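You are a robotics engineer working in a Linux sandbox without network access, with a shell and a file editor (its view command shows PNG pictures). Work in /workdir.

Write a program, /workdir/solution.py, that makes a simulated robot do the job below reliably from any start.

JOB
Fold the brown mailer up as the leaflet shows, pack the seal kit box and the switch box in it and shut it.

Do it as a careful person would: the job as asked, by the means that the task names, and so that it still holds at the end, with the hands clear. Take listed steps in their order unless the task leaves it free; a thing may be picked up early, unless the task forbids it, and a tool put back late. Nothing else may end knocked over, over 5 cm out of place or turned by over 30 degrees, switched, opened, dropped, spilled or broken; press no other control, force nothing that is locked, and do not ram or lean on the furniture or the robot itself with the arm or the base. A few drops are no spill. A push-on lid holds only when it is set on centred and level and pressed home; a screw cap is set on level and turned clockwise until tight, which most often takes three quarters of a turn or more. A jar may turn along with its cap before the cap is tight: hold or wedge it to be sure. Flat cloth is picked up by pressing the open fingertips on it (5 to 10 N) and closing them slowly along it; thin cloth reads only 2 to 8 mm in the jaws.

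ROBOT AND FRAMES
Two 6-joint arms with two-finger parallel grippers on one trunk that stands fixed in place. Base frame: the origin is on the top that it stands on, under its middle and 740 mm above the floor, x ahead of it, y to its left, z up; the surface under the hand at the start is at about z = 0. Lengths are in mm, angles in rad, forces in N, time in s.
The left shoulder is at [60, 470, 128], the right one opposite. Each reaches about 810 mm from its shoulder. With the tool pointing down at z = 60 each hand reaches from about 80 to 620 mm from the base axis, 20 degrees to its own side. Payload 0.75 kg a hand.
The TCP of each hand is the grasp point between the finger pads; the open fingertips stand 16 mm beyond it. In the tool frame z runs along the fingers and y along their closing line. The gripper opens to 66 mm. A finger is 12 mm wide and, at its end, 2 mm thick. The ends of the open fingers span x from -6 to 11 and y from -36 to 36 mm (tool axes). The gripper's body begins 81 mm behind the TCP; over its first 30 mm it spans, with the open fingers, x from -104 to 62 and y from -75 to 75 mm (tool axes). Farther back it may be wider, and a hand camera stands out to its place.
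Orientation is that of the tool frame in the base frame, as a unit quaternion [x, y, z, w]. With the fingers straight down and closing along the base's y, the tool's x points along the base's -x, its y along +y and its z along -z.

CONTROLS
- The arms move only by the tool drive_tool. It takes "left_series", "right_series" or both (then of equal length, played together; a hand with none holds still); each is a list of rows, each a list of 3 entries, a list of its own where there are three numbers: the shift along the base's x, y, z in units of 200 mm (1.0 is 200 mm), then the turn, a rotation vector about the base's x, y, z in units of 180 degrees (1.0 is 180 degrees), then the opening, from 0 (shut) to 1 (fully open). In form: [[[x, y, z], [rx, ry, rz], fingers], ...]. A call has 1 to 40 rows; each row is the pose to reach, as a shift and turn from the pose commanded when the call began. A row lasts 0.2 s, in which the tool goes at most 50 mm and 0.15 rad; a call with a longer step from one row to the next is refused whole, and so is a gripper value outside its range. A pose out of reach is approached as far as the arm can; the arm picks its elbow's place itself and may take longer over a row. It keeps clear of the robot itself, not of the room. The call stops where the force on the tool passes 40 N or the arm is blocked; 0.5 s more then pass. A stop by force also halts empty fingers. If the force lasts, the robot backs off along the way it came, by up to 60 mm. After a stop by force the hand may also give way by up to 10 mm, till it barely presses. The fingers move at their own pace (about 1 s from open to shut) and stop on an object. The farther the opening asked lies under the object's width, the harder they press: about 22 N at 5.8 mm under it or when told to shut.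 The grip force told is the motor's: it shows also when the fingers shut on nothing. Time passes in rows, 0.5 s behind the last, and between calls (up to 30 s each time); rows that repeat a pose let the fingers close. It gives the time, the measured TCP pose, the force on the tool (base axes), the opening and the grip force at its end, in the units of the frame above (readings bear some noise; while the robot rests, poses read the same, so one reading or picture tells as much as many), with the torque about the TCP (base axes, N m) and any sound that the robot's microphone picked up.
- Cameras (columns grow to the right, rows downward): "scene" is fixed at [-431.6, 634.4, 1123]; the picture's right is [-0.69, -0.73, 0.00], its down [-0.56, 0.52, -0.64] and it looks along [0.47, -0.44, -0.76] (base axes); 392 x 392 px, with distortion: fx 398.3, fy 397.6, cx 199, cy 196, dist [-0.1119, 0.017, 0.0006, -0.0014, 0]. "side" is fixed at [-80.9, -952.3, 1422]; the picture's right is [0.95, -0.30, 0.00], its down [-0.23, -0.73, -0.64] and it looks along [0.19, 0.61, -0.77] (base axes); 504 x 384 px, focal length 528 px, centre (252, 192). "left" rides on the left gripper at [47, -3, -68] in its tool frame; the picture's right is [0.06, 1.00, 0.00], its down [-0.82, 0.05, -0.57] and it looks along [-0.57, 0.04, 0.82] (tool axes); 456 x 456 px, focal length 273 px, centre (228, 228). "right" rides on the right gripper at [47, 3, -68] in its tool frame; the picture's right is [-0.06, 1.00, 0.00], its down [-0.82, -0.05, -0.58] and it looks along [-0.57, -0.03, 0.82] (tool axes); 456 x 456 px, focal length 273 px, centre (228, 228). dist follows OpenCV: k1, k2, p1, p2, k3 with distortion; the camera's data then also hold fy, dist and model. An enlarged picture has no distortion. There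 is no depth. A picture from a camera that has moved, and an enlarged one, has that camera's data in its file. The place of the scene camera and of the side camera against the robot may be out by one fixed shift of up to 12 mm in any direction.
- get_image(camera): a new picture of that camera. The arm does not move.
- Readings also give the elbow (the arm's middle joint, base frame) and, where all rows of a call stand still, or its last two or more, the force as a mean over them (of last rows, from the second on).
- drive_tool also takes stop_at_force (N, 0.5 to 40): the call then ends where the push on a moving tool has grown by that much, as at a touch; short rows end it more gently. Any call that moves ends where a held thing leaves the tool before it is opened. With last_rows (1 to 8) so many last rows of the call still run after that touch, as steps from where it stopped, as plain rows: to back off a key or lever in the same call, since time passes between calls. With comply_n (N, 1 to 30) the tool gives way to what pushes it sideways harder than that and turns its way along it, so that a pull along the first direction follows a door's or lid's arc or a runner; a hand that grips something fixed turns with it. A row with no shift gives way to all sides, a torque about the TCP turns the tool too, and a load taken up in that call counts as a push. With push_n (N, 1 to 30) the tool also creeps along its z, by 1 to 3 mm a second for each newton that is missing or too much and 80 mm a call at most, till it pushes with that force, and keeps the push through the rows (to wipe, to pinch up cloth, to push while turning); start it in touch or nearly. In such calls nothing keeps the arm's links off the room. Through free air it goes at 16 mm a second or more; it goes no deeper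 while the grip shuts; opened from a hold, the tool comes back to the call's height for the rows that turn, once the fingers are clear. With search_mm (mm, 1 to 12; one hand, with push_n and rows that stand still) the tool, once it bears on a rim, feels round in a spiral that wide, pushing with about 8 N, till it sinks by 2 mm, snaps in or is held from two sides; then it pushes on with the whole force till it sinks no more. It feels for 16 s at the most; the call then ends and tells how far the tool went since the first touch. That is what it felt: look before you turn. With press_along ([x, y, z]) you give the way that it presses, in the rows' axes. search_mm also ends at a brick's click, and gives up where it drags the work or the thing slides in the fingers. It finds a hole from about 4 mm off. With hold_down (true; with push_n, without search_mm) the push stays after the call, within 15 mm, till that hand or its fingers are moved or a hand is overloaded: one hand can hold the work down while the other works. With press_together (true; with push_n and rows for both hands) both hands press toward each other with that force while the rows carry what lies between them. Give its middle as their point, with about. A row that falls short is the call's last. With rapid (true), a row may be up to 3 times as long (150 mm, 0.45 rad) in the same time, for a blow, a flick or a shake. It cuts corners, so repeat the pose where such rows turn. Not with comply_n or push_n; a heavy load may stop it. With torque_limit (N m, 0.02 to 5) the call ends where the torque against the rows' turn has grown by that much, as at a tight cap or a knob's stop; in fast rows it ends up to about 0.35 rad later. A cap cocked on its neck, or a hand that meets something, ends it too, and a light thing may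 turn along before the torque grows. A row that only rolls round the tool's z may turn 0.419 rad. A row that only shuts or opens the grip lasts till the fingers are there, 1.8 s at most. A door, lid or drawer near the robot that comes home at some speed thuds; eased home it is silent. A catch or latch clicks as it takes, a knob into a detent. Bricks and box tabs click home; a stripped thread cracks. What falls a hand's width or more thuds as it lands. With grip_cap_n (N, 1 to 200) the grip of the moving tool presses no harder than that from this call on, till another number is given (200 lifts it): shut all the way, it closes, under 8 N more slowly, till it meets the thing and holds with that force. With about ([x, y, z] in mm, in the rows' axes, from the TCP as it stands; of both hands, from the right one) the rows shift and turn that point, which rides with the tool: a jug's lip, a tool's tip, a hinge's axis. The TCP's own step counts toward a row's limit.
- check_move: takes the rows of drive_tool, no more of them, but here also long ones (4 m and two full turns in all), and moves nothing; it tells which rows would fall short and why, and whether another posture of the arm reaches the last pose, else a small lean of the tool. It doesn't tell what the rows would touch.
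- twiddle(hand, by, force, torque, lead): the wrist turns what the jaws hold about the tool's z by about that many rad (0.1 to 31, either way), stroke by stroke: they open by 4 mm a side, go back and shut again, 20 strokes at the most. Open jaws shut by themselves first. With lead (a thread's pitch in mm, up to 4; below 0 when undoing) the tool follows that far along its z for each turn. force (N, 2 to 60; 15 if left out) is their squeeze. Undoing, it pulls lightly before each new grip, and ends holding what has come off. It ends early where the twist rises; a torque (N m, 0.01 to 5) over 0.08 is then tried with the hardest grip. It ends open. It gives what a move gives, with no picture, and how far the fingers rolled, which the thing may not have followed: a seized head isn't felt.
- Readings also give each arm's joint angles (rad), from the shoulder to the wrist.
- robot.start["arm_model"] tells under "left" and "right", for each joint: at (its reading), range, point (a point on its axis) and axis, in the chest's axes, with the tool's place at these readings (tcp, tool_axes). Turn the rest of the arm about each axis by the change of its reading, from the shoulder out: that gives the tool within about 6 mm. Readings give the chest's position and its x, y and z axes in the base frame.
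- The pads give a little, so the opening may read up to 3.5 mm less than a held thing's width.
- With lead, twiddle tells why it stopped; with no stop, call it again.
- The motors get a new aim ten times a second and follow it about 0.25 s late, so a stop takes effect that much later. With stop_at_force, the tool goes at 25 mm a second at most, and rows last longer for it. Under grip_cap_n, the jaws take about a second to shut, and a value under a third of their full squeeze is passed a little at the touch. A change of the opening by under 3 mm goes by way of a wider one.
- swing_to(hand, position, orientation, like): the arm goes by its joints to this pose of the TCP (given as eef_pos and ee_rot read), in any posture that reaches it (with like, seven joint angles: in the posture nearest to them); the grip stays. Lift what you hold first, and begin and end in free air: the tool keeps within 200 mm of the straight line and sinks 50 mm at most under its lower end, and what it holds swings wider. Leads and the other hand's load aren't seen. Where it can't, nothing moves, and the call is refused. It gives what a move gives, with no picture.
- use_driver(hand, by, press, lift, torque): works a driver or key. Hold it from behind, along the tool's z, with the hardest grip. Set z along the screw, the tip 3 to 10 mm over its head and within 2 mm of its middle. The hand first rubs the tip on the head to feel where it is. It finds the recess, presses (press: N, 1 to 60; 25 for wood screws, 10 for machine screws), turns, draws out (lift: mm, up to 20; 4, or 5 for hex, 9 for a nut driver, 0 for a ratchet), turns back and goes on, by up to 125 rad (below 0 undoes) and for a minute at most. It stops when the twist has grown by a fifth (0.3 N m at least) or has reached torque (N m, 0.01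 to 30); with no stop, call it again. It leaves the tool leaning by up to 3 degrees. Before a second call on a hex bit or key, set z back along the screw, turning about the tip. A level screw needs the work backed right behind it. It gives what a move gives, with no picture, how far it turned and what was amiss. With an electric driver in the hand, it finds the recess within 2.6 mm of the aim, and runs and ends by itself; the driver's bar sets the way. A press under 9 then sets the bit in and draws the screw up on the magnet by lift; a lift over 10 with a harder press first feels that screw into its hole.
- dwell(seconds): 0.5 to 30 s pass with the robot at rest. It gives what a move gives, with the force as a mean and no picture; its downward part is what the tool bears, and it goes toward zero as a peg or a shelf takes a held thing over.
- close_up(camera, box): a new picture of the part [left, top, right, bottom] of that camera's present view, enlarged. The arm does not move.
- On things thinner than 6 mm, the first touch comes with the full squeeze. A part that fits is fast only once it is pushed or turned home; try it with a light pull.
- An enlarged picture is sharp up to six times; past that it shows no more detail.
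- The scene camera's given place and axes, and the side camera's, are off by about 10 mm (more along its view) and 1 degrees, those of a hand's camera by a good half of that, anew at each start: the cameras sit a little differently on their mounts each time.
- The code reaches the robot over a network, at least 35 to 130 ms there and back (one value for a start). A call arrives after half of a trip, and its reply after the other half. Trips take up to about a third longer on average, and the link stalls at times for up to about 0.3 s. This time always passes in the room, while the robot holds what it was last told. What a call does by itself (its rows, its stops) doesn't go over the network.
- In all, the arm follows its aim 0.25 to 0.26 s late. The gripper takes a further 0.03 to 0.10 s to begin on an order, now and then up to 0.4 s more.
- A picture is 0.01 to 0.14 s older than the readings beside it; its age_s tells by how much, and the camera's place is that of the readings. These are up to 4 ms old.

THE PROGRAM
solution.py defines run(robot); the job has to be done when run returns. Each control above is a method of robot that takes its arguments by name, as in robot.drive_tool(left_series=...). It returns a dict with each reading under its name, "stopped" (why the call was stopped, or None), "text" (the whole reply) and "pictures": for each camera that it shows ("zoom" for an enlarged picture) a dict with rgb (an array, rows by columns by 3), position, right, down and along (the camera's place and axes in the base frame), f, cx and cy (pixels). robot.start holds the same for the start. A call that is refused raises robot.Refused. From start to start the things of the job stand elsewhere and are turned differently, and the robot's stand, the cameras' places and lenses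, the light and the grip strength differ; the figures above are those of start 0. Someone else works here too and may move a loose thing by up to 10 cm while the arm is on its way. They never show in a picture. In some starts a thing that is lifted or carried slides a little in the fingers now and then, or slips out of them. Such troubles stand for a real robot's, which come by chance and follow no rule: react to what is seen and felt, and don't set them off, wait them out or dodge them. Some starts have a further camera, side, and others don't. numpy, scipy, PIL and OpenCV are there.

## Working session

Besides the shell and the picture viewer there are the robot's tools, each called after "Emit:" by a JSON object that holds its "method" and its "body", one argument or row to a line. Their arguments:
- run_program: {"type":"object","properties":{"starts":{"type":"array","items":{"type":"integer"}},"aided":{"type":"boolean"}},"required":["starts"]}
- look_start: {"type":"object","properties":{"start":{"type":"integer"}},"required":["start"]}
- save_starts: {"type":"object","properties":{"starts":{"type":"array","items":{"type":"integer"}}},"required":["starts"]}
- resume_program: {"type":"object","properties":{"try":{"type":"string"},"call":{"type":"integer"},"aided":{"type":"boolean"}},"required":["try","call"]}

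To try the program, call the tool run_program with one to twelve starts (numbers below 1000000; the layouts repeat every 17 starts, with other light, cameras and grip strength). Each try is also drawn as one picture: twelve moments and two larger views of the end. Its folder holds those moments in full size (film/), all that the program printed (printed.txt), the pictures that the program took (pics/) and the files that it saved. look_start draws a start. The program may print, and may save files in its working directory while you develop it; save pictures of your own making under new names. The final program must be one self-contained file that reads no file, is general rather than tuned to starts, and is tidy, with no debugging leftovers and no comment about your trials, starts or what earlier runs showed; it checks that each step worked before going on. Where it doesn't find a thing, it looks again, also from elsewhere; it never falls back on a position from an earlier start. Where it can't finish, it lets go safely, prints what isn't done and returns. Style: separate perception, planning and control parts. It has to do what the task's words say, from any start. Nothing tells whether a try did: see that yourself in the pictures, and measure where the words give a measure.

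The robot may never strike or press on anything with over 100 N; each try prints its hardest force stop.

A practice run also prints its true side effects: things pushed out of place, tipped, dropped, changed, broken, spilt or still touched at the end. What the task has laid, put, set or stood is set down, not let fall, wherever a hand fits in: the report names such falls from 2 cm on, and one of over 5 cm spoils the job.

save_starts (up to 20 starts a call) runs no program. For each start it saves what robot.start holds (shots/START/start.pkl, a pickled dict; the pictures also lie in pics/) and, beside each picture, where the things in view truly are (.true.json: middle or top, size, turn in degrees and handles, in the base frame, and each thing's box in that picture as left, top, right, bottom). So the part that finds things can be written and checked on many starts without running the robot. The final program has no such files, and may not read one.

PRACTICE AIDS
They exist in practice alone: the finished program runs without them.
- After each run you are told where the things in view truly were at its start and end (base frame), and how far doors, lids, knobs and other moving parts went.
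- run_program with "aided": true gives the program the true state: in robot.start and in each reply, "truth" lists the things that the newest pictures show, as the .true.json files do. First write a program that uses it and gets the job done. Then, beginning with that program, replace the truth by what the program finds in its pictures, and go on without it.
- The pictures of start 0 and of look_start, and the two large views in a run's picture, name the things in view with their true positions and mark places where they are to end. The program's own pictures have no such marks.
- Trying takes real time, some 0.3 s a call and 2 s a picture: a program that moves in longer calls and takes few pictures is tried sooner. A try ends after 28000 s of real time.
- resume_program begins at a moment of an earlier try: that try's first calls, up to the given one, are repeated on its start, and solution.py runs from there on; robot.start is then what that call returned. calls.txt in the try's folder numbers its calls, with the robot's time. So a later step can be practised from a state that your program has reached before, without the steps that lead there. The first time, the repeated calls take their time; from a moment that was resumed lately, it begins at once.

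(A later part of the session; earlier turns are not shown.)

Emit:
{"method": "resume_program", "body": {
  "try": "050_start49",
  "call": 553,
  "aided": true
}}

```text
start 49: the program ran to its end; ended at 990 s after 88 calls; force stops 0; side effects: none; picture: runs/051_start49/film.png
truly, at the start (base frame, mm): brown mailer middle [174.0, 175.0, 2.0], turned -104.0 degrees; seal kit box middle [343.0, -131.0, 10.0], turned 17.0 degrees; brown mailer inside top [178.0, 174.0, 3.0], turned -104.0 degrees; switch box middle [274.0, -260.0, 11.0], turned 27.0 degrees; brown mailer left lid wing middle [385.0, 239.0, 2.0], turned to 0.0 degrees (shut 90.0, open 0.0); brown mailer lid middle [358.0, 130.0, 2.0], turned to -0.0 degrees (shut 90.0, open 0.0); brown mailer left back ear middle [294.0, 272.0, 2.0], turned to 0.0 degrees (shut 90.0, open 0.0); brown mailer right lid wing middle [332.0, 21.0, 2.0], turned to 0.0 degrees (shut 90.0, open 0.0); brown mailer back wall middle [267.0, 152.0, 2.0], turned to -0.0 degrees (shut 90.0, open 0.0); brown mailer tuck flap middle [446.0, 109.0, 2.0], turned to -0.0 degrees (shut 90.0, open 0.0); mailer leaflet middle [599.0, 215.0, 133.0], turned -87.0 degrees; brown mailer right back ear middle [236.0, 34.0, 2.0], turned to 0.0 degrees (shut 90.0, open 0.0); brown mailer left outer wall middle [205.0, 304.0, 2.0], turned to 0.0 degrees (shut 90.0, open 0.0); brown mailer left wall top middle [214.0, 340.0, 2.0], turned to 0.0 degrees (shut 90.0, open 0.0); brown mailer right inner wall middle [125.0, -26.0, 2.0], turned to 0.0 degrees (shut 90.0, open 0.0); brown mailer left inner wall middle [223.0, 376.0, 2.0], turned to 0.0 degrees (shut 90.0, open 0.0)
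truly, at the end (base frame, mm): brown mailer middle [277.0, -3.0, 2.0], turned -91.0 degrees; seal kit box middle [419.0, -324.0, 10.0], turned 0.0 degrees; brown mailer inside top [281.0, -3.0, 3.0], turned -91.0 degrees; switch box middle [314.0, -422.0, 11.0], turned -1.0 degrees; brown mailer right lid wing middle [346.0, -117.0, 130.0], turned to 0.3 degrees (shut 90.0, open 0.0); brown mailer tuck flap middle [354.0, -4.0, 219.0], turned to -0.0 degrees (shut 90.0, open 0.0); brown mailer left lid wing middle [349.0, 108.0, 130.0], turned to 0.1 degrees (shut 90.0, open 0.0); brown mailer right wall top middle [276.0, -99.0, 70.0], turned to 81.7 degrees (shut 90.0, open 0.0); brown mailer left wall top middle [278.0, 92.0, 70.0], turned to 83.5 degrees (shut 90.0, open 0.0); brown mailer lid middle [348.0, -4.0, 129.0], turned to -0.1 degrees (shut 90.0, open 0.0); brown mailer right outer wall middle [276.0, -102.0, 36.0], turned to 89.6 degrees (shut 90.0, open 0.0); brown mailer right inner wall middle [277.0, -95.0, 37.0], turned to 97.6 degrees (shut 90.0, open 0.0); brown mailer left outer wall middle [278.0, 95.0, 36.0], turned to 89.6 degrees (shut 90.0, open 0.0); brown mailer right back ear middle [313.0, -99.0, 36.0], turned to 89.5 degrees (shut 90.0, open 0.0); brown mailer left inner wall middle [278.0, 88.0, 37.0], turned to 95.8 degrees (shut 90.0, open 0.0); brown mailer left front ear middle [245.0, 92.0, 34.0], turned to 89.6 degrees (shut 90.0, open 0.0)
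truly, parts that move: brown mailer left lid wing turns from 90 (shut) to 0 (open) degrees: 0 at the start, 0 to 0.2 on the way, 0.1 at the end; brown mailer lid turns from 90 (shut) to 0 (open) degrees: -0 at the start, -0.2 to 0.1 on the way, -0.1 at the end; brown mailer left back ear turns from 90 (shut) to 0 (open) degrees: 0 at the start, -12.5 to 130.7 on the way, 89.5 at the end; brown mailer right lid wing turns from 90 (shut) to 0 (open) degrees: 0 at the start, 0 to 0.4 on the way, 0.3 at the end; brown mailer back wall turns from 90 (shut) to 0 (open) degrees: -0 at the start, -0 to 142 on the way, 86.2 at the end; brown mailer tuck flap turns from 90 (shut) to 0 (open) degrees: -0 at the start, -0 to -0 on the way, -0 at the end; brown mailer right back ear turns from 90 (shut) to 0 (open) degrees: 0 at the start, -12.5 to 131.7 on the way, 89.5 at the end; brown mailer left outer wall turns from 90 (shut) to 0 (open) degrees: 0 at the start, -1 to 90.3 on the way, 89.6 at the end
```

Emit:
{"method": "run_program", "body": {
  "starts": [34,38,39,40,43,44,45,47,48,50],
  "aided": true
}}

```text
start 34: the program ran to its end; ended at 1288 s after 773 calls; force stops 0; side effects: none; picture: runs/052_start34/film.png
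truly, at the start (base frame, mm): brown mailer middle [143.0, 189.0, 2.0], turned -117.0 degrees; seal kit box middle [547.0, -54.0, 10.0], turned -113.0 degrees; brown mailer inside top [146.0, 187.0, 3.0], turned -117.0 degrees; switch box middle [108.0, -165.0, 11.0], turned 169.0 degrees; brown mailer right lid wing middle [260.0, 1.0, 2.0], turned to 0.0 degrees (shut 90.0, open 0.0); brown mailer tuck flap middle [391.0, 60.0, 2.0], turned to -0.0 degrees (shut 90.0, open 0.0); brown mailer lid middle [311.0, 101.0, 2.0], turned to -0.0 degrees (shut 90.0, open 0.0); brown mailer right back ear middle [170.0, 37.0, 2.0], turned to 0.0 degrees (shut 90.0, open 0.0); brown mailer back wall middle [228.0, 145.0, 2.0], turned to -0.0 degrees (shut 90.0, open 0.0); brown mailer left lid wing middle [363.0, 201.0, 2.0], turned to 0.0 degrees (shut 90.0, open 0.0); brown mailer left back ear middle [283.0, 254.0, 2.0], turned to 0.0 degrees (shut 90.0, open 0.0); mailer leaflet middle [557.0, 275.0, 133.0], turned -80.0 degrees; brown mailer left wall top middle [221.0, 340.0, 2.0], turned to 0.0 degrees (shut 90.0, open 0.0); brown mailer left outer wall middle [204.0, 306.0, 2.0], turned to 0.0 degrees (shut 90.0, open 0.0); brown mailer left inner wall middle [238.0, 372.0, 2.0], turned to 0.0 degrees (shut 90.0, open 0.0); brown mailer right outer wall middle [82.0, 71.0, 2.0], turned to 0.0 degrees (shut 90.0, open 0.0)
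truly, at the end (base frame, mm): brown mailer middle [277.0, -3.0, 2.0], turned -91.0 degrees; seal kit box middle [278.0, -35.0, 13.0], turned 179.0 degrees; switch box middle [278.0, 27.0, 14.0], turned 179.0 degrees; brown mailer right wall top middle [275.0, -98.0, 70.0], turned to 84.1 degrees (shut 90.0, open 0.0); brown mailer left wall top middle [278.0, 92.0, 70.0], turned to 82.5 degrees (shut 90.0, open 0.0); brown mailer right lid wing middle [276.0, -89.0, 42.0], turned to 91.7 degrees (shut 90.0, open 0.0); brown mailer left lid wing middle [279.0, 84.0, 42.0], turned to 90.1 degrees (shut 90.0, open 0.0); brown mailer right front ear middle [240.0, -98.0, 35.0], turned to 89.5 degrees (shut 90.0, open 0.0); brown mailer left front ear middle [243.0, 93.0, 35.0], turned to 89.5 degrees (shut 90.0, open 0.0); brown mailer right outer wall middle [275.0, -102.0, 36.0], turned to 89.6 degrees (shut 90.0, open 0.0); brown mailer left outer wall middle [278.0, 95.0, 36.0], turned to 89.6 degrees (shut 90.0, open 0.0); brown mailer right inner wall middle [275.0, -94.0, 37.0], turned to 95.2 degrees (shut 90.0, open 0.0); brown mailer left inner wall middle [278.0, 88.0, 37.0], turned to 96.8 degrees (shut 90.0, open 0.0); brown mailer right back ear middle [308.0, -99.0, 34.0], turned to 89.6 degrees (shut 90.0, open 0.0); brown mailer left back ear middle [312.0, 91.0, 34.0], turned to 89.6 degrees (shut 90.0, open 0.0); brown mailer lid middle [277.0, -3.0, 67.0], turned to 91.1 degrees (shut 90.0, open 0.0)
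truly, parts that move: brown mailer right lid wing turns from 90 (shut) to 0 (open) degrees: 0 at the start, 0 to 153.3 on the way, 91.7 at the end; brown mailer tuck flap turns from 90 (shut) to 0 (open) degrees: -0 at the start, -30.2 to 107.9 on the way, 88.5 at the end; brown mailer lid turns from 90 (shut) to 0 (open) degrees: -0 at the start, -2.8 to 91.1 on the way, 91.1 at the end; brown mailer right back ear turns from 90 (shut) to 0 (open) degrees: 0 at the start, -2.7 to 131 on the way, 89.6 at the end; brown mailer back wall turns from 90 (shut) to 0 (open) degrees: -0 at the start, -0 to 141.4 on the way, 91.1 at the end; brown mailer left lid wing turns from 90 (shut) to 0 (open) degrees: 0 at the start, 0 to 150.7 on the way, 90.1 at the end; brown mailer left back ear turns from 90 (shut) to 0 (open) degrees: 0 at the start, -11.3 to 129.5 on the way, 89.6 at the end; brown mailer left wall top turns from 90 (shut) to 0 (open) degrees: 0 at the start, -0.4 to 98.7 on the way, 82.5 at the end

start 38: the program ran to its end; ended at 1261 s after 761 calls; force stops 0; side effects: none; picture: runs/052_start38/film.png
truly, at the start (base frame, mm): brown mailer middle [162.0, 155.0, 2.0], turned -86.0 degrees; seal kit box middle [463.0, -213.0, 10.0], turned 146.0 degrees; brown mailer inside top [166.0, 155.0, 3.0], turned -86.0 degrees; switch box middle [209.0, -170.0, 11.0], turned -57.0 degrees; brown mailer lid middle [351.0, 169.0, 2.0], turned to -0.0 degrees (shut 90.0, open 0.0); brown mailer left lid wing middle [343.0, 281.0, 2.0], turned to 0.0 degrees (shut 90.0, open 0.0); brown mailer tuck flap middle [441.0, 176.0, 2.0], turned to -0.0 degrees (shut 90.0, open 0.0); brown mailer back wall middle [257.0, 162.0, 2.0],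 turned to -0.0 degrees (shut 90.0, open 0.0); brown mailer left back ear middle [247.0, 284.0, 2.0], turned to 0.0 degrees (shut 90.0, open 0.0); brown mailer right lid wing middle [360.0, 57.0, 2.0], turned to 0.0 degrees (shut 90.0, open 0.0); brown mailer right inner wall middle [177.0, -51.0, 2.0], turned to 0.0 degrees (shut 90.0, open 0.0); mailer leaflet middle [592.0, 127.0, 133.0], turned -91.0 degrees; brown mailer right back ear middle [265.0, 40.0, 2.0], turned to 0.0 degrees (shut 90.0, open 0.0); brown mailer right wall top middle [175.0, -15.0, 2.0], turned to 0.0 degrees (shut 90.0, open 0.0); brown mailer right outer wall middle [172.0, 23.0, 2.0], turned to 0.0 degrees (shut 90.0, open 0.0); brown mailer left outer wall middle [152.0, 287.0, 2.0], turned to 0.0 degrees (shut 90.0, open 0.0)
truly, at the end (base frame, mm): brown mailer middle [269.0, -8.0, 2.0], turned -91.0 degrees; seal kit box middle [275.0, -38.0, 13.0], turned 179.0 degrees; brown mailer inside top [273.0, -8.0, 3.0], turned -91.0 degrees; switch box middle [277.0, 24.0, 14.0], turned -1.0 degrees; brown mailer left wall top middle [270.0, 88.0, 69.0], turned to 93.7 degrees (shut 90.0, open 0.0); brown mailer right wall top middle [267.0, -103.0, 70.0], turned to 87.1 degrees (shut 90.0, open 0.0); brown mailer left lid wing middle [271.0, 80.0, 42.0], turned to 89.1 degrees (shut 90.0, open 0.0); brown mailer left front ear middle [235.0, 88.0, 36.0], turned to 89.5 degrees (shut 90.0, open 0.0); brown mailer right lid wing middle [268.0, -94.0, 42.0], turned to 91.3 degrees (shut 90.0, open 0.0); brown mailer left outer wall middle [270.0, 91.0, 36.0], turned to 89.6 degrees (shut 90.0, open 0.0); brown mailer right front ear middle [232.0, -102.0, 36.0], turned to 89.5 degrees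 (shut 90.0, open 0.0); brown mailer right outer wall middle [267.0, -106.0, 36.0], turned to 89.6 degrees (shut 90.0, open 0.0); brown mailer left inner wall middle [270.0, 84.0, 36.0], turned to 85.6 degrees (shut 90.0, open 0.0); brown mailer right inner wall middle [268.0, -99.0, 36.0], turned to 92.3 degrees (shut 90.0, open 0.0); brown mailer left back ear middle [304.0, 87.0, 34.0], turned to 89.6 degrees (shut 90.0, open 0.0); brown mailer right back ear middle [301.0, -103.0, 34.0], turned to 89.6 degrees (shut 90.0, open 0.0)
truly, parts that move: brown mailer lid turns from 90 (shut) to 0 (open) degrees: -0 at the start, -2.9 to 91.1 on the way, 91.1 at the end; brown mailer left lid wing turns from 90 (shut) to 0 (open) degrees: 0 at the start, 0 to 147.9 on the way, 89.1 at the end; brown mailer tuck flap turns from 90 (shut) to 0 (open) degrees: -0 at the start, -28.5 to 105.4 on the way, 88.5 at the end; brown mailer back wall turns from 90 (shut) to 0 (open) degrees: -0 at the start, -0 to 141.4 on the way, 91.1 at the end; brown mailer left back ear turns from 90 (shut) to 0 (open) degrees: 0 at the start, -11.8 to 130.6 on the way, 89.6 at the end; brown mailer right lid wing turns from 90 (shut) to 0 (open) degrees: 0 at the start, -0.3 to 152.8 on the way, 91.3 at the end; brown mailer right inner wall turns from 90 (shut) to 0 (open) degrees: 0 at the start, -0.4 to 109.3 on the way, 92.3 at the end; brown mailer right back ear turns from 90 (shut) to 0 (open) degrees: 0 at the start, -11.3 to 130.7 on the way, 89.6 at the end

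start 39: the program ran to its end; ended at 1321 s after 773 calls; force stops 0; side effects: none; picture: runs/052_start39/film.png
truly, at the start (base frame, mm): brown mailer middle [125.0, 182.0, 2.0], turned -101.0 degrees; seal kit box middle [406.0, -217.0, 10.0], turned -101.0 degrees; brown mailer inside top [129.0, 181.0, 3.0], turned -101.0 degrees; switch box middle [340.0, -40.0, 11.0], turned -179.0 degrees; brown mailer right lid wing middle [291.0, 35.0, 2.0], turned to 0.0 degrees (shut 90.0, open 0.0); brown mailer right back ear middle [195.0, 43.0, 2.0], turned to 0.0 degrees (shut 90.0, open 0.0); brown mailer lid middle [311.0, 146.0, 2.0], turned to -0.0 degrees (shut 90.0, open 0.0); brown mailer tuck flap middle [400.0, 129.0, 2.0], turned to -0.0 degrees (shut 90.0, open 0.0); brown mailer left lid wing middle [333.0, 256.0, 2.0], turned to 0.0 degrees (shut 90.0, open 0.0); brown mailer back wall middle [219.0, 164.0, 2.0], turned to -0.0 degrees (shut 90.0, open 0.0); brown mailer left back ear middle [241.0, 284.0, 2.0], turned to 0.0 degrees (shut 90.0, open 0.0); mailer leaflet middle [555.0, 252.0, 133.0], turned -84.0 degrees; brown mailer right inner wall middle [86.0, -21.0, 2.0], turned to 0.0 degrees (shut 90.0, open 0.0); brown mailer left outer wall middle [150.0, 312.0, 2.0], turned to 0.0 degrees (shut 90.0, open 0.0); brown mailer right wall top middle [93.0, 15.0, 2.0], turned to 0.0 degrees (shut 90.0, open 0.0); brown mailer right outer wall middle [100.0, 51.0, 2.0], turned to 0.0 degrees (shut 90.0, open 0.0)
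truly, at the end (base frame, mm): brown mailer middle [271.0, 7.0, 2.0], turned -88.0 degrees; seal kit box middle [279.0, -26.0, 13.0], turned 2.0 degrees; brown mailer inside top [275.0, 7.0, 3.0], turned -88.0 degrees; switch box middle [273.0, 36.0, 14.0], turned -178.0 degrees; brown mailer right wall top middle [275.0, -88.0, 70.0], turned to 80.8 degrees (shut 90.0, open 0.0); brown mailer left wall top middle [268.0, 102.0, 70.0], turned to 82.2 degrees (shut 90.0, open 0.0); brown mailer right lid wing middle [275.0, -79.0, 42.0], turned to 92.0 degrees (shut 90.0, open 0.0); brown mailer right front ear middle [240.0, -90.0, 35.0], turned to 89.5 degrees (shut 90.0, open 0.0); brown mailer right outer wall middle [275.0, -92.0, 36.0], turned to 89.7 degrees (shut 90.0, open 0.0); brown mailer right inner wall middle [275.0, -85.0, 37.0], turned to 98.5 degrees (shut 90.0, open 0.0); brown mailer left lid wing middle [269.0, 93.0, 42.0], turned to 91.6 degrees (shut 90.0, open 0.0); brown mailer left outer wall middle [268.0, 105.0, 36.0], turned to 89.6 degrees (shut 90.0, open 0.0); brown mailer left front ear middle [233.0, 101.0, 35.0], turned to 89.5 degrees (shut 90.0, open 0.0); brown mailer left inner wall middle [268.0, 98.0, 37.0], turned to 97.1 degrees (shut 90.0, open 0.0); brown mailer right back ear middle [308.0, -87.0, 34.0], turned to 89.6 degrees (shut 90.0, open 0.0); brown mailer left back ear middle [301.0, 103.0, 34.0], turned to 89.6 degrees (shut 90.0, open 0.0)
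truly, parts that move: brown mailer right lid wing turns from 90 (shut) to 0 (open) degrees: 0 at the start, 0 to 153.8 on the way, 92 at the end; brown mailer right back ear turns from 90 (shut) to 0 (open) degrees: 0 at the start, -3.1 to 130.4 on the way, 89.6 at the end; brown mailer lid turns from 90 (shut) to 0 (open) degrees: -0 at the start, -3.9 to 91.1 on the way, 91.1 at the end; brown mailer tuck flap turns from 90 (shut) to 0 (open) degrees: -0 at the start, -31.7 to 108 on the way, 88.5 at the end; brown mailer left lid wing turns from 90 (shut) to 0 (open) degrees: 0 at the start, 0 to 153.3 on the way, 91.6 at the end; brown mailer back wall turns from 90 (shut) to 0 (open) degrees: -0 at the start, -0 to 142.5 on the way, 91.1 at the end; brown mailer left back ear turns from 90 (shut) to 0 (open) degrees: 0 at the start, -13.4 to 129.7 on the way, 89.6 at the end; brown mailer right inner wall turns from 90 (shut) to 0 (open) degrees: 0 at the start, -0.1 to 110.5 on the way, 98.5 at the end

start 40: the program ran to its end; ended at 1515 s after 878 calls; force stops 0; side effects: none; picture: runs/052_start40/film.png
truly, at the start (base frame, mm): brown mailer middle [112.0, 167.0, 2.0], turned -105.0 degrees; seal kit box middle [366.0, -305.0, 10.0], turned 7.0 degrees; brown mailer inside top [116.0, 166.0, 3.0], turned -105.0 degrees; switch box middle [299.0, -63.0, 11.0], turned 157.0 degrees; brown mailer right lid wing middle [267.0, 10.0, 2.0], turned to 0.0 degrees (shut 90.0, open 0.0); brown mailer tuck flap middle [382.0, 96.0, 2.0], turned to -0.0 degrees (shut 90.0, open 0.0); brown mailer left lid wing middle [324.0, 227.0, 2.0], turned to 0.0 degrees (shut 90.0, open 0.0); brown mailer lid middle [295.0, 119.0, 2.0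], turned to -0.0 degrees (shut 90.0, open 0.0); brown mailer back wall middle [204.0, 142.0, 2.0], turned to -0.0 degrees (shut 90.0, open 0.0); mailer leaflet middle [527.0, 259.0, 133.0], turned -93.0 degrees; brown mailer left back ear middle [234.0, 261.0, 2.0], turned to 0.0 degrees (shut 90.0, open 0.0); brown mailer right back ear middle [172.0, 24.0, 2.0], turned to 0.0 degrees (shut 90.0, open 0.0); brown mailer left outer wall middle [146.0, 295.0, 2.0], turned to 0.0 degrees (shut 90.0, open 0.0); brown mailer left wall top middle [155.0, 331.0, 2.0], turned to 0.0 degrees (shut 90.0, open 0.0); brown mailer right wall top middle [69.0, 3.0, 2.0], turned to 0.0 degrees (shut 90.0, open 0.0); brown mailer right outer wall middle [78.0, 39.0, 2.0], turned to 0.0 degrees (shut 90.0, open 0.0)
truly, at the end (base frame, mm): brown mailer middle [272.0, -2.0, 2.0], turned -99.0 degrees; seal kit box middle [269.0, -34.0, 13.0], turned 170.0 degrees; brown mailer inside top [276.0, -3.0, 3.0], turned -99.0 degrees; switch box middle [282.0, 26.0, 14.0], turned -10.0 degrees; brown mailer right wall top middle [257.0, -96.0, 70.0], turned to 80.3 degrees (shut 90.0, open 0.0); brown mailer left wall top middle [288.0, 92.0, 70.0], turned to 86.4 degrees (shut 90.0, open 0.0); brown mailer right lid wing middle [259.0, -87.0, 42.0], turned to 91.5 degrees (shut 90.0, open 0.0); brown mailer left front ear middle [251.0, 98.0, 37.0], turned to 89.5 degrees (shut 90.0, open 0.0); brown mailer right outer wall middle [257.0, -99.0, 36.0], turned to 89.7 degrees (shut 90.0, open 0.0); brown mailer right inner wall middle [258.0, -92.0, 37.0], turned to 99.0 degrees (shut 90.0, open 0.0); brown mailer left lid wing middle [287.0, 84.0, 42.0], turned to 90.5 degrees (shut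 90.0, open 0.0); brown mailer right front ear middle [221.0, -90.0, 37.0], turned to 89.5 degrees (shut 90.0, open 0.0); brown mailer left outer wall middle [288.0, 95.0, 36.0], turned to 89.6 degrees (shut 90.0, open 0.0); brown mailer left inner wall middle [287.0, 88.0, 36.0], turned to 93.0 degrees (shut 90.0, open 0.0); brown mailer right back ear middle [290.0, -101.0, 34.0], turned to 89.6 degrees (shut 90.0, open 0.0); brown mailer lid middle [273.0, -2.0, 67.0], turned to 91.1 degrees (shut 90.0, open 0.0)
truly, parts that move: brown mailer right lid wing turns from 90 (shut) to 0 (open) degrees: 0 at the start, -0.9 to 153 on the way, 91.5 at the end; brown mailer tuck flap turns from 90 (shut) to 0 (open) degrees: -0 at the start, -30.1 to 107.2 on the way, 88.4 at the end; brown mailer left lid wing turns from 90 (shut) to 0 (open) degrees: 0 at the start, -0.3 to 151.3 on the way, 90.5 at the end; brown mailer lid turns from 90 (shut) to 0 (open) degrees: -0 at the start, -3 to 91.1 on the way, 91.1 at the end; brown mailer back wall turns from 90 (shut) to 0 (open) degrees: -0 at the start, -0 to 142.6 on the way, 91.1 at the end; brown mailer left back ear turns from 90 (shut) to 0 (open) degrees: 0 at the start, -14 to 129.8 on the way, 89.6 at the end; brown mailer right back ear turns from 90 (shut) to 0 (open) degrees: 0 at the start, -3.8 to 130.3 on the way, 89.6 at the end; brown mailer left outer wall turns from 90 (shut) to 0 (open) degrees: 0 at the start, -3 to 90.4 on the way, 89.6 at the end

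start 43: the program ran to its end; ended at 1212 s after 722 calls; force stops 0; side effects: none; picture: runs/052_start43/film.png
truly, at the start (base frame, mm): brown mailer middle [132.0, 111.0, 2.0], turned -94.0 degrees; seal kit box middle [592.0, -302.0, 10.0], turned -86.0 degrees; brown mailer inside top [136.0, 111.0, 3.0], turned -94.0 degrees; switch box middle [360.0, -72.0, 11.0], turned 12.0 degrees; brown mailer lid middle [321.0, 98.0, 2.0], turned to -0.0 degrees (shut 90.0, open 0.0); brown mailer tuck flap middle [411.0, 92.0, 2.0], turned to -0.0 degrees (shut 90.0, open 0.0); brown mailer left lid wing middle [329.0, 210.0, 2.0], turned to 0.0 degrees (shut 90.0, open 0.0); brown mailer back wall middle [227.0, 104.0, 2.0], turned to -0.0 degrees (shut 90.0, open 0.0); brown mailer right lid wing middle [314.0, -14.0, 2.0], turned to 0.0 degrees (shut 90.0, open 0.0); mailer leaflet middle [561.0, 190.0, 133.0], turned -89.0 degrees; brown mailer left back ear middle [234.0, 227.0, 2.0], turned to 0.0 degrees (shut 90.0, open 0.0); brown mailer right back ear middle [218.0, -18.0, 2.0], turned to 0.0 degrees (shut 90.0, open 0.0); brown mailer right inner wall middle [118.0, -95.0, 2.0], turned to 0.0 degrees (shut 90.0, open 0.0); brown mailer right wall top middle [120.0, -58.0, 2.0], turned to 0.0 degrees (shut 90.0, open 0.0); brown mailer left outer wall middle [141.0, 243.0, 2.0], turned to 0.0 degrees (shut 90.0, open 0.0); brown mailer right outer wall middle [123.0, -21.0, 2.0], turned to 0.0 degrees (shut 90.0, open 0.0)
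truly, at the end (base frame, mm): brown mailer middle [280.0, 6.0, 2.0], turned -90.0 degrees; seal kit box middle [279.0, -27.0, 13.0], turned -1.0 degrees; brown mailer inside top [284.0, 6.0, 3.0], turned -90.0 degrees; switch box middle [286.0, 35.0, 14.0], turned 0.0 degrees; brown mailer right wall top middle [279.0, -89.0, 70.0], turned to 80.6 degrees (shut 90.0, open 0.0); brown mailer left wall top middle [281.0, 101.0, 70.0], turned to 81.2 degrees (shut 90.0, open 0.0); brown mailer right lid wing middle [280.0, -81.0, 42.0], turned to 89.7 degrees (shut 90.0, open 0.0); brown mailer right outer wall middle [279.0, -92.0, 36.0], turned to 89.7 degrees (shut 90.0, open 0.0); brown mailer left lid wing middle [282.0, 93.0, 42.0], turned to 90.3 degrees (shut 90.0, open 0.0); brown mailer right inner wall middle [279.0, -85.0, 37.0], turned to 98.7 degrees (shut 90.0, open 0.0); brown mailer left outer wall middle [281.0, 105.0, 36.0], turned to 89.7 degrees (shut 90.0, open 0.0); brown mailer left front ear middle [247.0, 102.0, 35.0], turned to 89.6 degrees (shut 90.0, open 0.0); brown mailer left inner wall middle [281.0, 98.0, 37.0], turned to 98.1 degrees (shut 90.0, open 0.0); brown mailer right back ear middle [313.0, -89.0, 34.0], turned to 89.6 degrees (shut 90.0, open 0.0); brown mailer left back ear middle [314.0, 101.0, 34.0], turned to 89.6 degrees (shut 90.0, open 0.0); brown mailer lid middle [280.0, 6.0, 67.0], turned to 91.1 degrees (shut 90.0, open 0.0)
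truly, parts that move: brown mailer lid turns from 90 (shut) to 0 (open) degrees: -0 at the start, -3.7 to 91.1 on the way, 91.1 at the end; brown mailer tuck flap turns from 90 (shut) to 0 (open) degrees: -0 at the start, -23.2 to 107.6 on the way, 88.5 at the end; brown mailer left lid wing turns from 90 (shut) to 0 (open) degrees: 0 at the start, 0 to 151.1 on the way, 90.3 at the end; brown mailer back wall turns from 90 (shut) to 0 (open) degrees: -0 at the start, -0 to 140.6 on the way, 91.1 at the end; brown mailer right lid wing turns from 90 (shut) to 0 (open) degrees: 0 at the start, 0 to 150.2 on the way, 89.7 at the end; brown mailer left back ear turns from 90 (shut) to 0 (open) degrees: 0 at the start, -9.9 to 131.4 on the way, 89.6 at the end; brown mailer right back ear turns from 90 (shut) to 0 (open) degrees: 0 at the start, -2 to 130.3 on the way, 89.6 at the end; brown mailer right inner wall turns from 90 (shut) to 0 (open) degrees: 0 at the start, -0.2 to 109.2 on the way, 98.7 at the end

start 44: the program ran to its end; ended at 1280 s after 777 calls; force stops 0; side effects: none; picture: runs/052_start44/film.png
truly, at the start (base frame, mm): brown mailer middle [98.0, 174.0, 2.0], turned -61.0 degrees; seal kit box middle [350.0, -30.0, 10.0], turned 21.0 degrees; brown mailer inside top [101.0, 176.0, 3.0], turned -61.0 degrees; switch box middle [352.0, -274.0, 11.0], turned -153.0 degrees; brown mailer tuck flap middle [343.0, 308.0, 2.0], turned to -0.0 degrees (shut 90.0, open 0.0); brown mailer lid middle [264.0, 265.0, 2.0], turned to -0.0 degrees (shut 90.0, open 0.0); brown mailer right lid wing middle [318.0, 167.0, 2.0], turned to 0.0 degrees (shut 90.0, open 0.0); brown mailer right inner wall middle [197.0, -7.0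, 2.0], turned to 0.0 degrees (shut 90.0, open 0.0); mailer leaflet middle [554.0, 166.0, 133.0], turned -86.0 degrees; brown mailer back wall middle [182.0, 220.0, 2.0], turned to -0.0 degrees (shut 90.0, open 0.0); brown mailer right wall top middle [179.0, 25.0, 2.0], turned to 0.0 degrees (shut 90.0, open 0.0); brown mailer left lid wing middle [210.0, 364.0, 2.0], turned to 0.0 degrees (shut 90.0, open 0.0); brown mailer right back ear middle [239.0, 112.0, 2.0], turned to 0.0 degrees (shut 90.0, open 0.0); brown mailer right outer wall middle [161.0, 58.0, 2.0], turned to 0.0 degrees (shut 90.0, open 0.0); brown mailer left back ear middle [121.0, 327.0, 2.0], turned to 0.0 degrees (shut 90.0, open 0.0); brown mailer right front ear middle [74.0, 21.0, 2.0], turned to -0.0 degrees (shut 90.0, open 0.0)
truly, at the end (base frame, mm): brown mailer middle [279.0, 0.0, 2.0], turned -91.0 degrees; seal kit box middle [276.0, -32.0, 13.0], turned -1.0 degrees; brown mailer inside top [283.0, 0.0, 3.0], turned -91.0 degrees; switch box middle [281.0, 29.0, 14.0], turned 179.0 degrees; brown mailer left wall top middle [280.0, 95.0, 70.0], turned to 84.2 degrees (shut 90.0, open 0.0); brown mailer right wall top middle [278.0, -95.0, 70.0], turned to 81.0 degrees (shut 90.0, open 0.0); brown mailer left lid wing middle [280.0, 86.0, 42.0], turned to 91.1 degrees (shut 90.0, open 0.0); brown mailer left front ear middle [243.0, 95.0, 36.0], turned to 89.5 degrees (shut 90.0, open 0.0); brown mailer right lid wing middle [279.0, -87.0, 42.0], turned to 90.3 degrees (shut 90.0, open 0.0); brown mailer left outer wall middle [280.0, 98.0, 36.0], turned to 89.6 degrees (shut 90.0, open 0.0); brown mailer right front ear middle [242.0, -95.0, 36.0], turned to 89.5 degrees (shut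 90.0, open 0.0); brown mailer left inner wall middle [280.0, 91.0, 37.0], turned to 95.1 degrees (shut 90.0, open 0.0); brown mailer right outer wall middle [278.0, -99.0, 36.0], turned to 89.7 degrees (shut 90.0, open 0.0); brown mailer right inner wall middle [278.0, -92.0, 37.0], turned to 98.3 degrees (shut 90.0, open 0.0); brown mailer left back ear middle [313.0, 95.0, 34.0], turned to 89.6 degrees (shut 90.0, open 0.0); brown mailer right back ear middle [311.0, -96.0, 34.0], turned to 89.6 degrees (shut 90.0, open 0.0)
truly, parts that move: brown mailer tuck flap turns from 90 (shut) to 0 (open) degrees: -0 at the start, -27.2 to 109.2 on the way, 88.5 at the end; brown mailer lid turns from 90 (shut) to 0 (open) degrees: -0 at the start, -3.1 to 91.1 on the way, 91.1 at the end; brown mailer right lid wing turns from 90 (shut) to 0 (open) degrees: 0 at the start, -0.4 to 151.2 on the way, 90.3 at the end; brown mailer right inner wall turns from 90 (shut) to 0 (open) degrees: 0 at the start, 0 to 109.9 on the way, 98.3 at the end; brown mailer back wall turns from 90 (shut) to 0 (open) degrees: -0 at the start, -0 to 141.8 on the way, 91.1 at the end; brown mailer right wall top turns from 90 (shut) to 0 (open) degrees: 0 at the start, -0.5 to 98 on the way, 81 at the end; brown mailer left lid wing turns from 90 (shut) to 0 (open) degrees: 0 at the start, 0 to 152.4 on the way, 91.1 at the end; brown mailer right back ear turns from 90 (shut) to 0 (open) degrees: 0 at the start, -13 to 130.7 on the way, 89.6 at the end

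start 45: the program ran to its end; ended at 1323 s after 764 calls; force stops 0; side effects: none; picture: runs/052_start45/film.png
truly, at the start (base frame, mm): brown mailer middle [149.0, 117.0, 2.0], turned -73.0 degrees; seal kit box middle [509.0, -143.0, 10.0], turned 15.0 degrees; brown mailer inside top [153.0, 118.0, 3.0], turned -73.0 degrees; switch box middle [363.0, -149.0, 11.0], turned 144.0 degrees; brown mailer lid middle [330.0, 173.0, 2.0], turned to -0.0 degrees (shut 90.0, open 0.0); brown mailer back wall middle [240.0, 146.0, 2.0], turned to -0.0 degrees (shut 90.0, open 0.0); brown mailer right inner wall middle [210.0, -80.0, 2.0], turned to 0.0 degrees (shut 90.0, open 0.0); brown mailer right lid wing middle [364.0, 66.0, 2.0], turned to 0.0 degrees (shut 90.0, open 0.0); brown mailer tuck flap middle [416.0, 200.0, 2.0], turned to -0.0 degrees (shut 90.0, open 0.0); brown mailer right back ear middle [275.0, 28.0, 2.0], turned to 0.0 degrees (shut 90.0, open 0.0); brown mailer left lid wing middle [297.0, 281.0, 2.0], turned to 0.0 degrees (shut 90.0, open 0.0); brown mailer right wall top middle [200.0, -45.0, 2.0], turned to 0.0 degrees (shut 90.0, open 0.0); mailer leaflet middle [542.0, 269.0, 133.0], turned -80.0 degrees; brown mailer left back ear middle [202.0, 262.0, 2.0], turned to 0.0 degrees (shut 90.0, open 0.0); brown mailer right outer wall middle [188.0, -9.0, 2.0], turned to 0.0 degrees (shut 90.0, open 0.0); brown mailer left outer wall middle [110.0, 244.0, 2.0], turned to 0.0 degrees (shut 90.0, open 0.0)
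truly, at the end (base frame, mm): brown mailer middle [278.0, 0.0, 2.0], turned -92.0 degrees; seal kit box middle [286.0, -32.0, 13.0], turned 178.0 degrees; brown mailer inside top [282.0, 0.0, 3.0], turned -92.0 degrees; switch box middle [283.0, 30.0, 14.0], turned 177.0 degrees; brown mailer right wall top middle [275.0, -95.0, 70.0], turned to 80.9 degrees (shut 90.0, open 0.0); brown mailer left wall top middle [281.0, 95.0, 70.0], turned to 81.9 degrees (shut 90.0, open 0.0); brown mailer right lid wing middle [276.0, -86.0, 42.0], turned to 90.7 degrees (shut 90.0, open 0.0); brown mailer left lid wing middle [281.0, 87.0, 42.0], turned to 90.8 degrees (shut 90.0, open 0.0); brown mailer left front ear middle [246.0, 96.0, 35.0], turned to 89.5 degrees (shut 90.0, open 0.0); brown mailer right outer wall middle [274.0, -98.0, 36.0], turned to 89.7 degrees (shut 90.0, open 0.0); brown mailer right inner wall middle [275.0, -91.0, 37.0], turned to 98.4 degrees (shut 90.0, open 0.0); brown mailer right front ear middle [240.0, -94.0, 35.0], turned to 89.5 degrees (shut 90.0, open 0.0); brown mailer left outer wall middle [281.0, 99.0, 36.0], turned to 89.6 degrees (shut 90.0, open 0.0); brown mailer left inner wall middle [281.0, 92.0, 37.0], turned to 97.5 degrees (shut 90.0, open 0.0); brown mailer right back ear middle [308.0, -96.0, 34.0], turned to 89.6 degrees (shut 90.0, open 0.0); brown mailer left back ear middle [314.0, 94.0, 34.0], turned to 89.6 degrees (shut 90.0, open 0.0)
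truly, parts that move: brown mailer lid turns from 90 (shut) to 0 (open) degrees: -0 at the start, -3.2 to 91.1 on the way, 91.1 at the end; brown mailer back wall turns from 90 (shut) to 0 (open) degrees: -0 at the start, -0 to 143.3 on the way, 91.1 at the end; brown mailer right inner wall turns from 90 (shut) to 0 (open) degrees: 0 at the start, -0.1 to 109.7 on the way, 98.4 at the end; brown mailer right lid wing turns from 90 (shut) to 0 (open) degrees: 0 at the start, 0 to 152 on the way, 90.7 at the end; brown mailer tuck flap turns from 90 (shut) to 0 (open) degrees: -0 at the start, -28.4 to 116.6 on the way, 88.5 at the end; brown mailer right back ear turns from 90 (shut) to 0 (open) degrees: 0 at the start, -5.7 to 130.2 on the way, 89.6 at the end; brown mailer left lid wing turns from 90 (shut) to 0 (open) degrees: 0 at the start, -0.3 to 151.9 on the way, 90.8 at the end; brown mailer right wall top turns from 90 (shut) to 0 (open) degrees: 0 at the start, -0.5 to 99 on the way, 80.9 at the end

start 47: the program ran to its end; ended at 1261 s after 741 calls; force stops 0; side effects: none; picture: runs/052_start47/film.png
truly, at the start (base frame, mm): brown mailer middle [150.0, 200.0, 2.0], turned -125.0 degrees; seal kit box middle [365.0, -125.0, 10.0], turned -134.0 degrees; brown mailer inside top [153.0, 198.0, 3.0], turned -125.0 degrees; switch box middle [147.0, -182.0, 11.0], turned 30.0 degrees; brown mailer tuck flap middle [379.0, 39.0, 2.0], turned to -0.0 degrees (shut 90.0, open 0.0); brown mailer right lid wing middle [240.0, -2.0, 2.0], turned to 0.0 degrees (shut 90.0, open 0.0); brown mailer lid middle [305.0, 91.0, 2.0], turned to -0.0 degrees (shut 90.0, open 0.0); brown mailer left lid wing middle [370.0, 182.0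, 2.0], turned to 0.0 degrees (shut 90.0, open 0.0); brown mailer back wall middle [228.0, 145.0, 2.0], turned to -0.0 degrees (shut 90.0, open 0.0); brown mailer right back ear middle [156.0, 46.0, 2.0], turned to 0.0 degrees (shut 90.0, open 0.0); brown mailer left back ear middle [298.0, 246.0, 2.0], turned to 0.0 degrees (shut 90.0, open 0.0); mailer leaflet middle [610.0, 148.0, 133.0], turned -90.0 degrees; brown mailer left wall top middle [248.0, 339.0, 2.0], turned to 0.0 degrees (shut 90.0, open 0.0); brown mailer left outer wall middle [227.0, 308.0, 2.0], turned to 0.0 degrees (shut 90.0, open 0.0); brown mailer left inner wall middle [269.0, 369.0, 2.0], turned to 0.0 degrees (shut 90.0, open 0.0); brown mailer right outer wall middle [74.0, 92.0, 2.0], turned to 0.0 degrees (shut 90.0, open 0.0)
truly, at the end (base frame, mm): brown mailer middle [277.0, -5.0, 2.0], turned -91.0 degrees; seal kit box middle [275.0, -39.0, 13.0], turned 178.0 degrees; brown mailer inside top [281.0, -5.0, 3.0], turned -91.0 degrees; switch box middle [282.0, 24.0, 14.0], turned -1.0 degrees; brown mailer left wall top middle [278.0, 90.0, 70.0], turned to 83.6 degrees (shut 90.0, open 0.0); brown mailer right wall top middle [275.0, -100.0, 70.0], turned to 81.3 degrees (shut 90.0, open 0.0); brown mailer left lid wing middle [279.0, 81.0, 42.0], turned to 91.3 degrees (shut 90.0, open 0.0); brown mailer left front ear middle [243.0, 91.0, 36.0], turned to 89.5 degrees (shut 90.0, open 0.0); brown mailer right lid wing middle [276.0, -91.0, 42.0], turned to 91.7 degrees (shut 90.0, open 0.0); brown mailer left outer wall middle [278.0, 94.0, 36.0], turned to 89.6 degrees (shut 90.0, open 0.0); brown mailer right front ear middle [240.0, -99.0, 36.0], turned to 89.5 degrees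 (shut 90.0, open 0.0); brown mailer left inner wall middle [278.0, 86.0, 37.0], turned to 95.8 degrees (shut 90.0, open 0.0); brown mailer right outer wall middle [275.0, -103.0, 36.0], turned to 89.7 degrees (shut 90.0, open 0.0); brown mailer right inner wall middle [275.0, -96.0, 37.0], turned to 98.1 degrees (shut 90.0, open 0.0); brown mailer left back ear middle [312.0, 90.0, 34.0], turned to 89.6 degrees (shut 90.0, open 0.0); brown mailer right back ear middle [308.0, -101.0, 34.0], turned to 89.6 degrees (shut 90.0, open 0.0)
truly, parts that move: brown mailer tuck flap turns from 90 (shut) to 0 (open) degrees: -0 at the start, -30.9 to 107 on the way, 88.5 at the end; brown mailer right lid wing turns from 90 (shut) to 0 (open) degrees: 0 at the start, 0 to 153.3 on the way, 91.7 at the end; brown mailer lid turns from 90 (shut) to 0 (open) degrees: -0 at the start, -2.6 to 91.1 on the way, 91.1 at the end; brown mailer left lid wing turns from 90 (shut) to 0 (open) degrees: 0 at the start, 0 to 152.7 on the way, 91.3 at the end; brown mailer back wall turns from 90 (shut) to 0 (open) degrees: -0 at the start, -0 to 142.2 on the way, 91.1 at the end; brown mailer right back ear turns from 90 (shut) to 0 (open) degrees: 0 at the start, -12.9 to 130.8 on the way, 89.6 at the end; brown mailer left back ear turns from 90 (shut) to 0 (open) degrees: 0 at the start, -12.5 to 130.6 on the way, 89.6 at the end; brown mailer left wall top turns from 90 (shut) to 0 (open) degrees: 0 at the start, -0.5 to 99.4 on the way, 83.6 at the end

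start 48: the program ran to its end; ended at 355 s after 279 calls; force stops 0; side effects: none; picture: runs/052_start48/film.png
truly, at the start (base frame, mm): brown mailer middle [252.0, -17.0, 2.0], turned 58.0 degrees; seal kit box middle [119.0, 280.0, 10.0], turned 3.0 degrees; brown mailer inside top [248.0, -15.0, 3.0], turned 58.0 degrees; switch box middle [182.0, 430.0, 11.0], turned 98.0 degrees; brown mailer right inner wall middle [362.0, 158.0, 2.0], turned to 0.0 degrees (shut 90.0, open 0.0); brown mailer left front ear middle [266.0, -171.0, 2.0], turned to -0.0 degrees (shut 90.0, open 0.0); brown mailer right wall top middle [342.0, 127.0, 2.0], turned to 0.0 degrees (shut 90.0, open 0.0); brown mailer right back ear middle [237.0, 137.0, 2.0], turned to 0.0 degrees (shut 90.0, open 0.0); brown mailer right lid wing middle [151.0, 180.0, 2.0], turned to 0.0 degrees (shut 90.0, open 0.0); brown mailer right outer wall middle [322.0, 95.0, 2.0], turned to 0.0 degrees (shut 90.0, open 0.0); brown mailer left inner wall middle [142.0, -192.0, 2.0], turned to 0.0 degrees (shut 90.0, open 0.0); brown mailer left wall top middle [161.0, -161.0, 2.0], turned to 0.0 degrees (shut 90.0, open 0.0)
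truly, at the end (base frame, mm): brown mailer middle [245.0, -36.0, 2.0], turned 20.0 degrees; seal kit box middle [313.0, 379.0, 10.0], turned -1.0 degrees; brown mailer inside top [244.0, -32.0, 3.0], turned 20.0 degrees; switch box middle [182.0, 430.0, 11.0], turned 98.0 degrees; brown mailer left front ear middle [163.0, -167.0, 2.0], turned to 0.0 degrees (shut 90.0, open 0.0); brown mailer tuck flap middle [149.0, 227.0, 2.0], turned to 0.0 degrees (shut 90.0, open 0.0); brown mailer lid middle [180.0, 142.0, 2.0], turned to -0.0 degrees (shut 90.0, open 0.0); brown mailer left outer wall middle [121.0, -82.0, 2.0], turned to 0.0 degrees (shut 90.0, open 0.0); brown mailer left wall top middle [86.0, -95.0, 2.0], turned to -0.0 degrees (shut 90.0, open 0.0); brown mailer front wall middle [278.0, -125.0, 2.0], turned to 0.0 degrees (shut 90.0, open 0.0); brown mailer right lid wing middle [286.0, 181.0, 2.0], turned to 0.1 degrees (shut 90.0, open 0.0); brown mailer left inner wall middle [51.0, -107.0, 2.0], turned to -0.0 degrees (shut 90.0, open 0.0); brown mailer left lid wing middle [74.0, 104.0, 2.0], turned to 0.1 degrees (shut 90.0, open 0.0); brown mailer back wall middle [212.0, 54.0, 2.0], turned to 0.0 degrees (shut 90.0, open 0.0); brown mailer left back ear middle [98.0, 10.0, 2.0], turned to 0.0 degrees (shut 90.0, open 0.0); brown mailer right back ear middle [328.0, 95.0, 2.0], turned to 0.1 degrees (shut 90.0, open 0.0)
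truly, parts that move: brown mailer right inner wall turns from 90 (shut) to 0 (open) degrees: 0 at the start, 0 to 0 on the way, -0 at the end; brown mailer left front ear turns from 90 (shut) to 0 (open) degrees: -0 at the start, -0 to -0 on the way, 0 at the end; brown mailer right wall top turns from 90 (shut) to 0 (open) degrees: 0 at the start, 0 to 0 on the way, -0 at the end; brown mailer right back ear turns from 90 (shut) to 0 (open) degrees: 0 at the start, 0 to 0.1 on the way, 0.1 at the end; brown mailer right lid wing turns from 90 (shut) to 0 (open) degrees: 0 at the start, 0 to 0.1 on the way, 0.1 at the end; brown mailer right outer wall turns from 90 (shut) to 0 (open) degrees: 0 at the start, 0 to 0 on the way, 0 at the end; brown mailer left inner wall turns from 90 (shut) to 0 (open) degrees: 0 at the start, 0 to 0 on the way, -0 at the end; brown mailer left wall top turns from 90 (shut) to 0 (open) degrees: 0 at the start, 0 to 0 on the way, -0 at the end

start 50: the program ran to its end; ended at 1273 s after 766 calls; force stops 0; side effects: none; picture: runs/052_start50/film.png
truly, at the start (base frame, mm): brown mailer middle [84.0, 179.0, 2.0], turned -124.0 degrees; seal kit box middle [416.0, -77.0, 10.0], turned -118.0 degrees; brown mailer inside top [87.0, 177.0, 3.0], turned -124.0 degrees; switch box middle [265.0, -206.0, 11.0], turned -25.0 degrees; brown mailer tuck flap middle [315.0, 21.0, 2.0], turned to -0.0 degrees (shut 90.0, open 0.0); brown mailer right lid wing middle [177.0, -21.0, 2.0], turned to 0.0 degrees (shut 90.0, open 0.0); brown mailer lid middle [240.0, 72.0, 2.0], turned to -0.0 degrees (shut 90.0, open 0.0); mailer leaflet middle [588.0, 90.0, 133.0], turned -89.0 degrees; brown mailer left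 lid wing middle [304.0, 165.0, 2.0], turned to 0.0 degrees (shut 90.0, open 0.0); brown mailer left inner wall middle [200.0, 350.0, 2.0], turned to 0.0 degrees (shut 90.0, open 0.0); brown mailer left back ear middle [231.0, 227.0, 2.0], turned to 0.0 degrees (shut 90.0, open 0.0); brown mailer left wall top middle [180.0, 319.0, 2.0], turned to 0.0 degrees (shut 90.0, open 0.0); brown mailer right back ear middle [92.0, 25.0, 2.0], turned to 0.0 degrees (shut 90.0, open 0.0); brown mailer back wall middle [163.0, 125.0, 2.0], turned to -0.0 degrees (shut 90.0, open 0.0); brown mailer left outer wall middle [159.0, 289.0, 2.0], turned to 0.0 degrees (shut 90.0, open 0.0); brown mailer left front ear middle [75.0, 333.0, 2.0], turned to -0.0 degrees (shut 90.0, open 0.0)
truly, at the end (base frame, mm): brown mailer middle [279.0, 4.0, 2.0], turned -89.0 degrees; seal kit box middle [280.0, -28.0, 13.0], turned -179.0 degrees; brown mailer inside top [283.0, 4.0, 3.0], turned -89.0 degrees; switch box middle [287.0, 33.0, 14.0], turned 1.0 degrees; brown mailer right wall top middle [280.0, -91.0, 70.0], turned to 80.6 degrees (shut 90.0, open 0.0); brown mailer left wall top middle [278.0, 100.0, 70.0], turned to 88.1 degrees (shut 90.0, open 0.0); brown mailer right lid wing middle [281.0, -83.0, 42.0], turned to 89.7 degrees (shut 90.0, open 0.0); brown mailer right front ear middle [245.0, -91.0, 35.0], turned to 89.5 degrees (shut 90.0, open 0.0); brown mailer right outer wall middle [280.0, -94.0, 36.0], turned to 89.7 degrees (shut 90.0, open 0.0); brown mailer right inner wall middle [280.0, -87.0, 37.0], turned to 98.7 degrees (shut 90.0, open 0.0); brown mailer left lid wing middle [278.0, 92.0, 42.0], turned to 89.1 degrees (shut 90.0, open 0.0); brown mailer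 left front ear middle [242.0, 99.0, 35.0], turned to 89.5 degrees (shut 90.0, open 0.0); brown mailer left outer wall middle [278.0, 103.0, 36.0], turned to 89.6 degrees (shut 90.0, open 0.0); brown mailer left inner wall middle [278.0, 96.0, 36.0], turned to 91.3 degrees (shut 90.0, open 0.0); brown mailer right back ear middle [313.0, -90.0, 34.0], turned to 89.6 degrees (shut 90.0, open 0.0); brown mailer left back ear middle [311.0, 100.0, 34.0], turned to 89.6 degrees (shut 90.0, open 0.0)
truly, parts that move: brown mailer tuck flap turns from 90 (shut) to 0 (open) degrees: -0 at the start, -23.5 to 107.4 on the way, 88.5 at the end; brown mailer right lid wing turns from 90 (shut) to 0 (open) degrees: 0 at the start, 0 to 150.2 on the way, 89.7 at the end; brown mailer lid turns from 90 (shut) to 0 (open) degrees: -0 at the start, -3 to 91.1 on the way, 91.1 at the end; brown mailer left lid wing turns from 90 (shut) to 0 (open) degrees: 0 at the start, -0.2 to 148.5 on the way, 89.1 at the end; brown mailer left inner wall turns from 90 (shut) to 0 (open) degrees: 0 at the start, 0 to 104.8 on the way, 91.3 at the end; brown mailer left back ear turns from 90 (shut) to 0 (open) degrees: 0 at the start, -8.9 to 129.8 on the way, 89.6 at the end; brown mailer left wall top turns from 90 (shut) to 0 (open) degrees: 0 at the start, -0.5 to 99.3 on the way, 88.1 at the end; brown mailer right back ear turns from 90 (shut) to 0 (open) degrees: 0 at the start, -8.5 to 129.6 on the way, 89.6 at the end
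```

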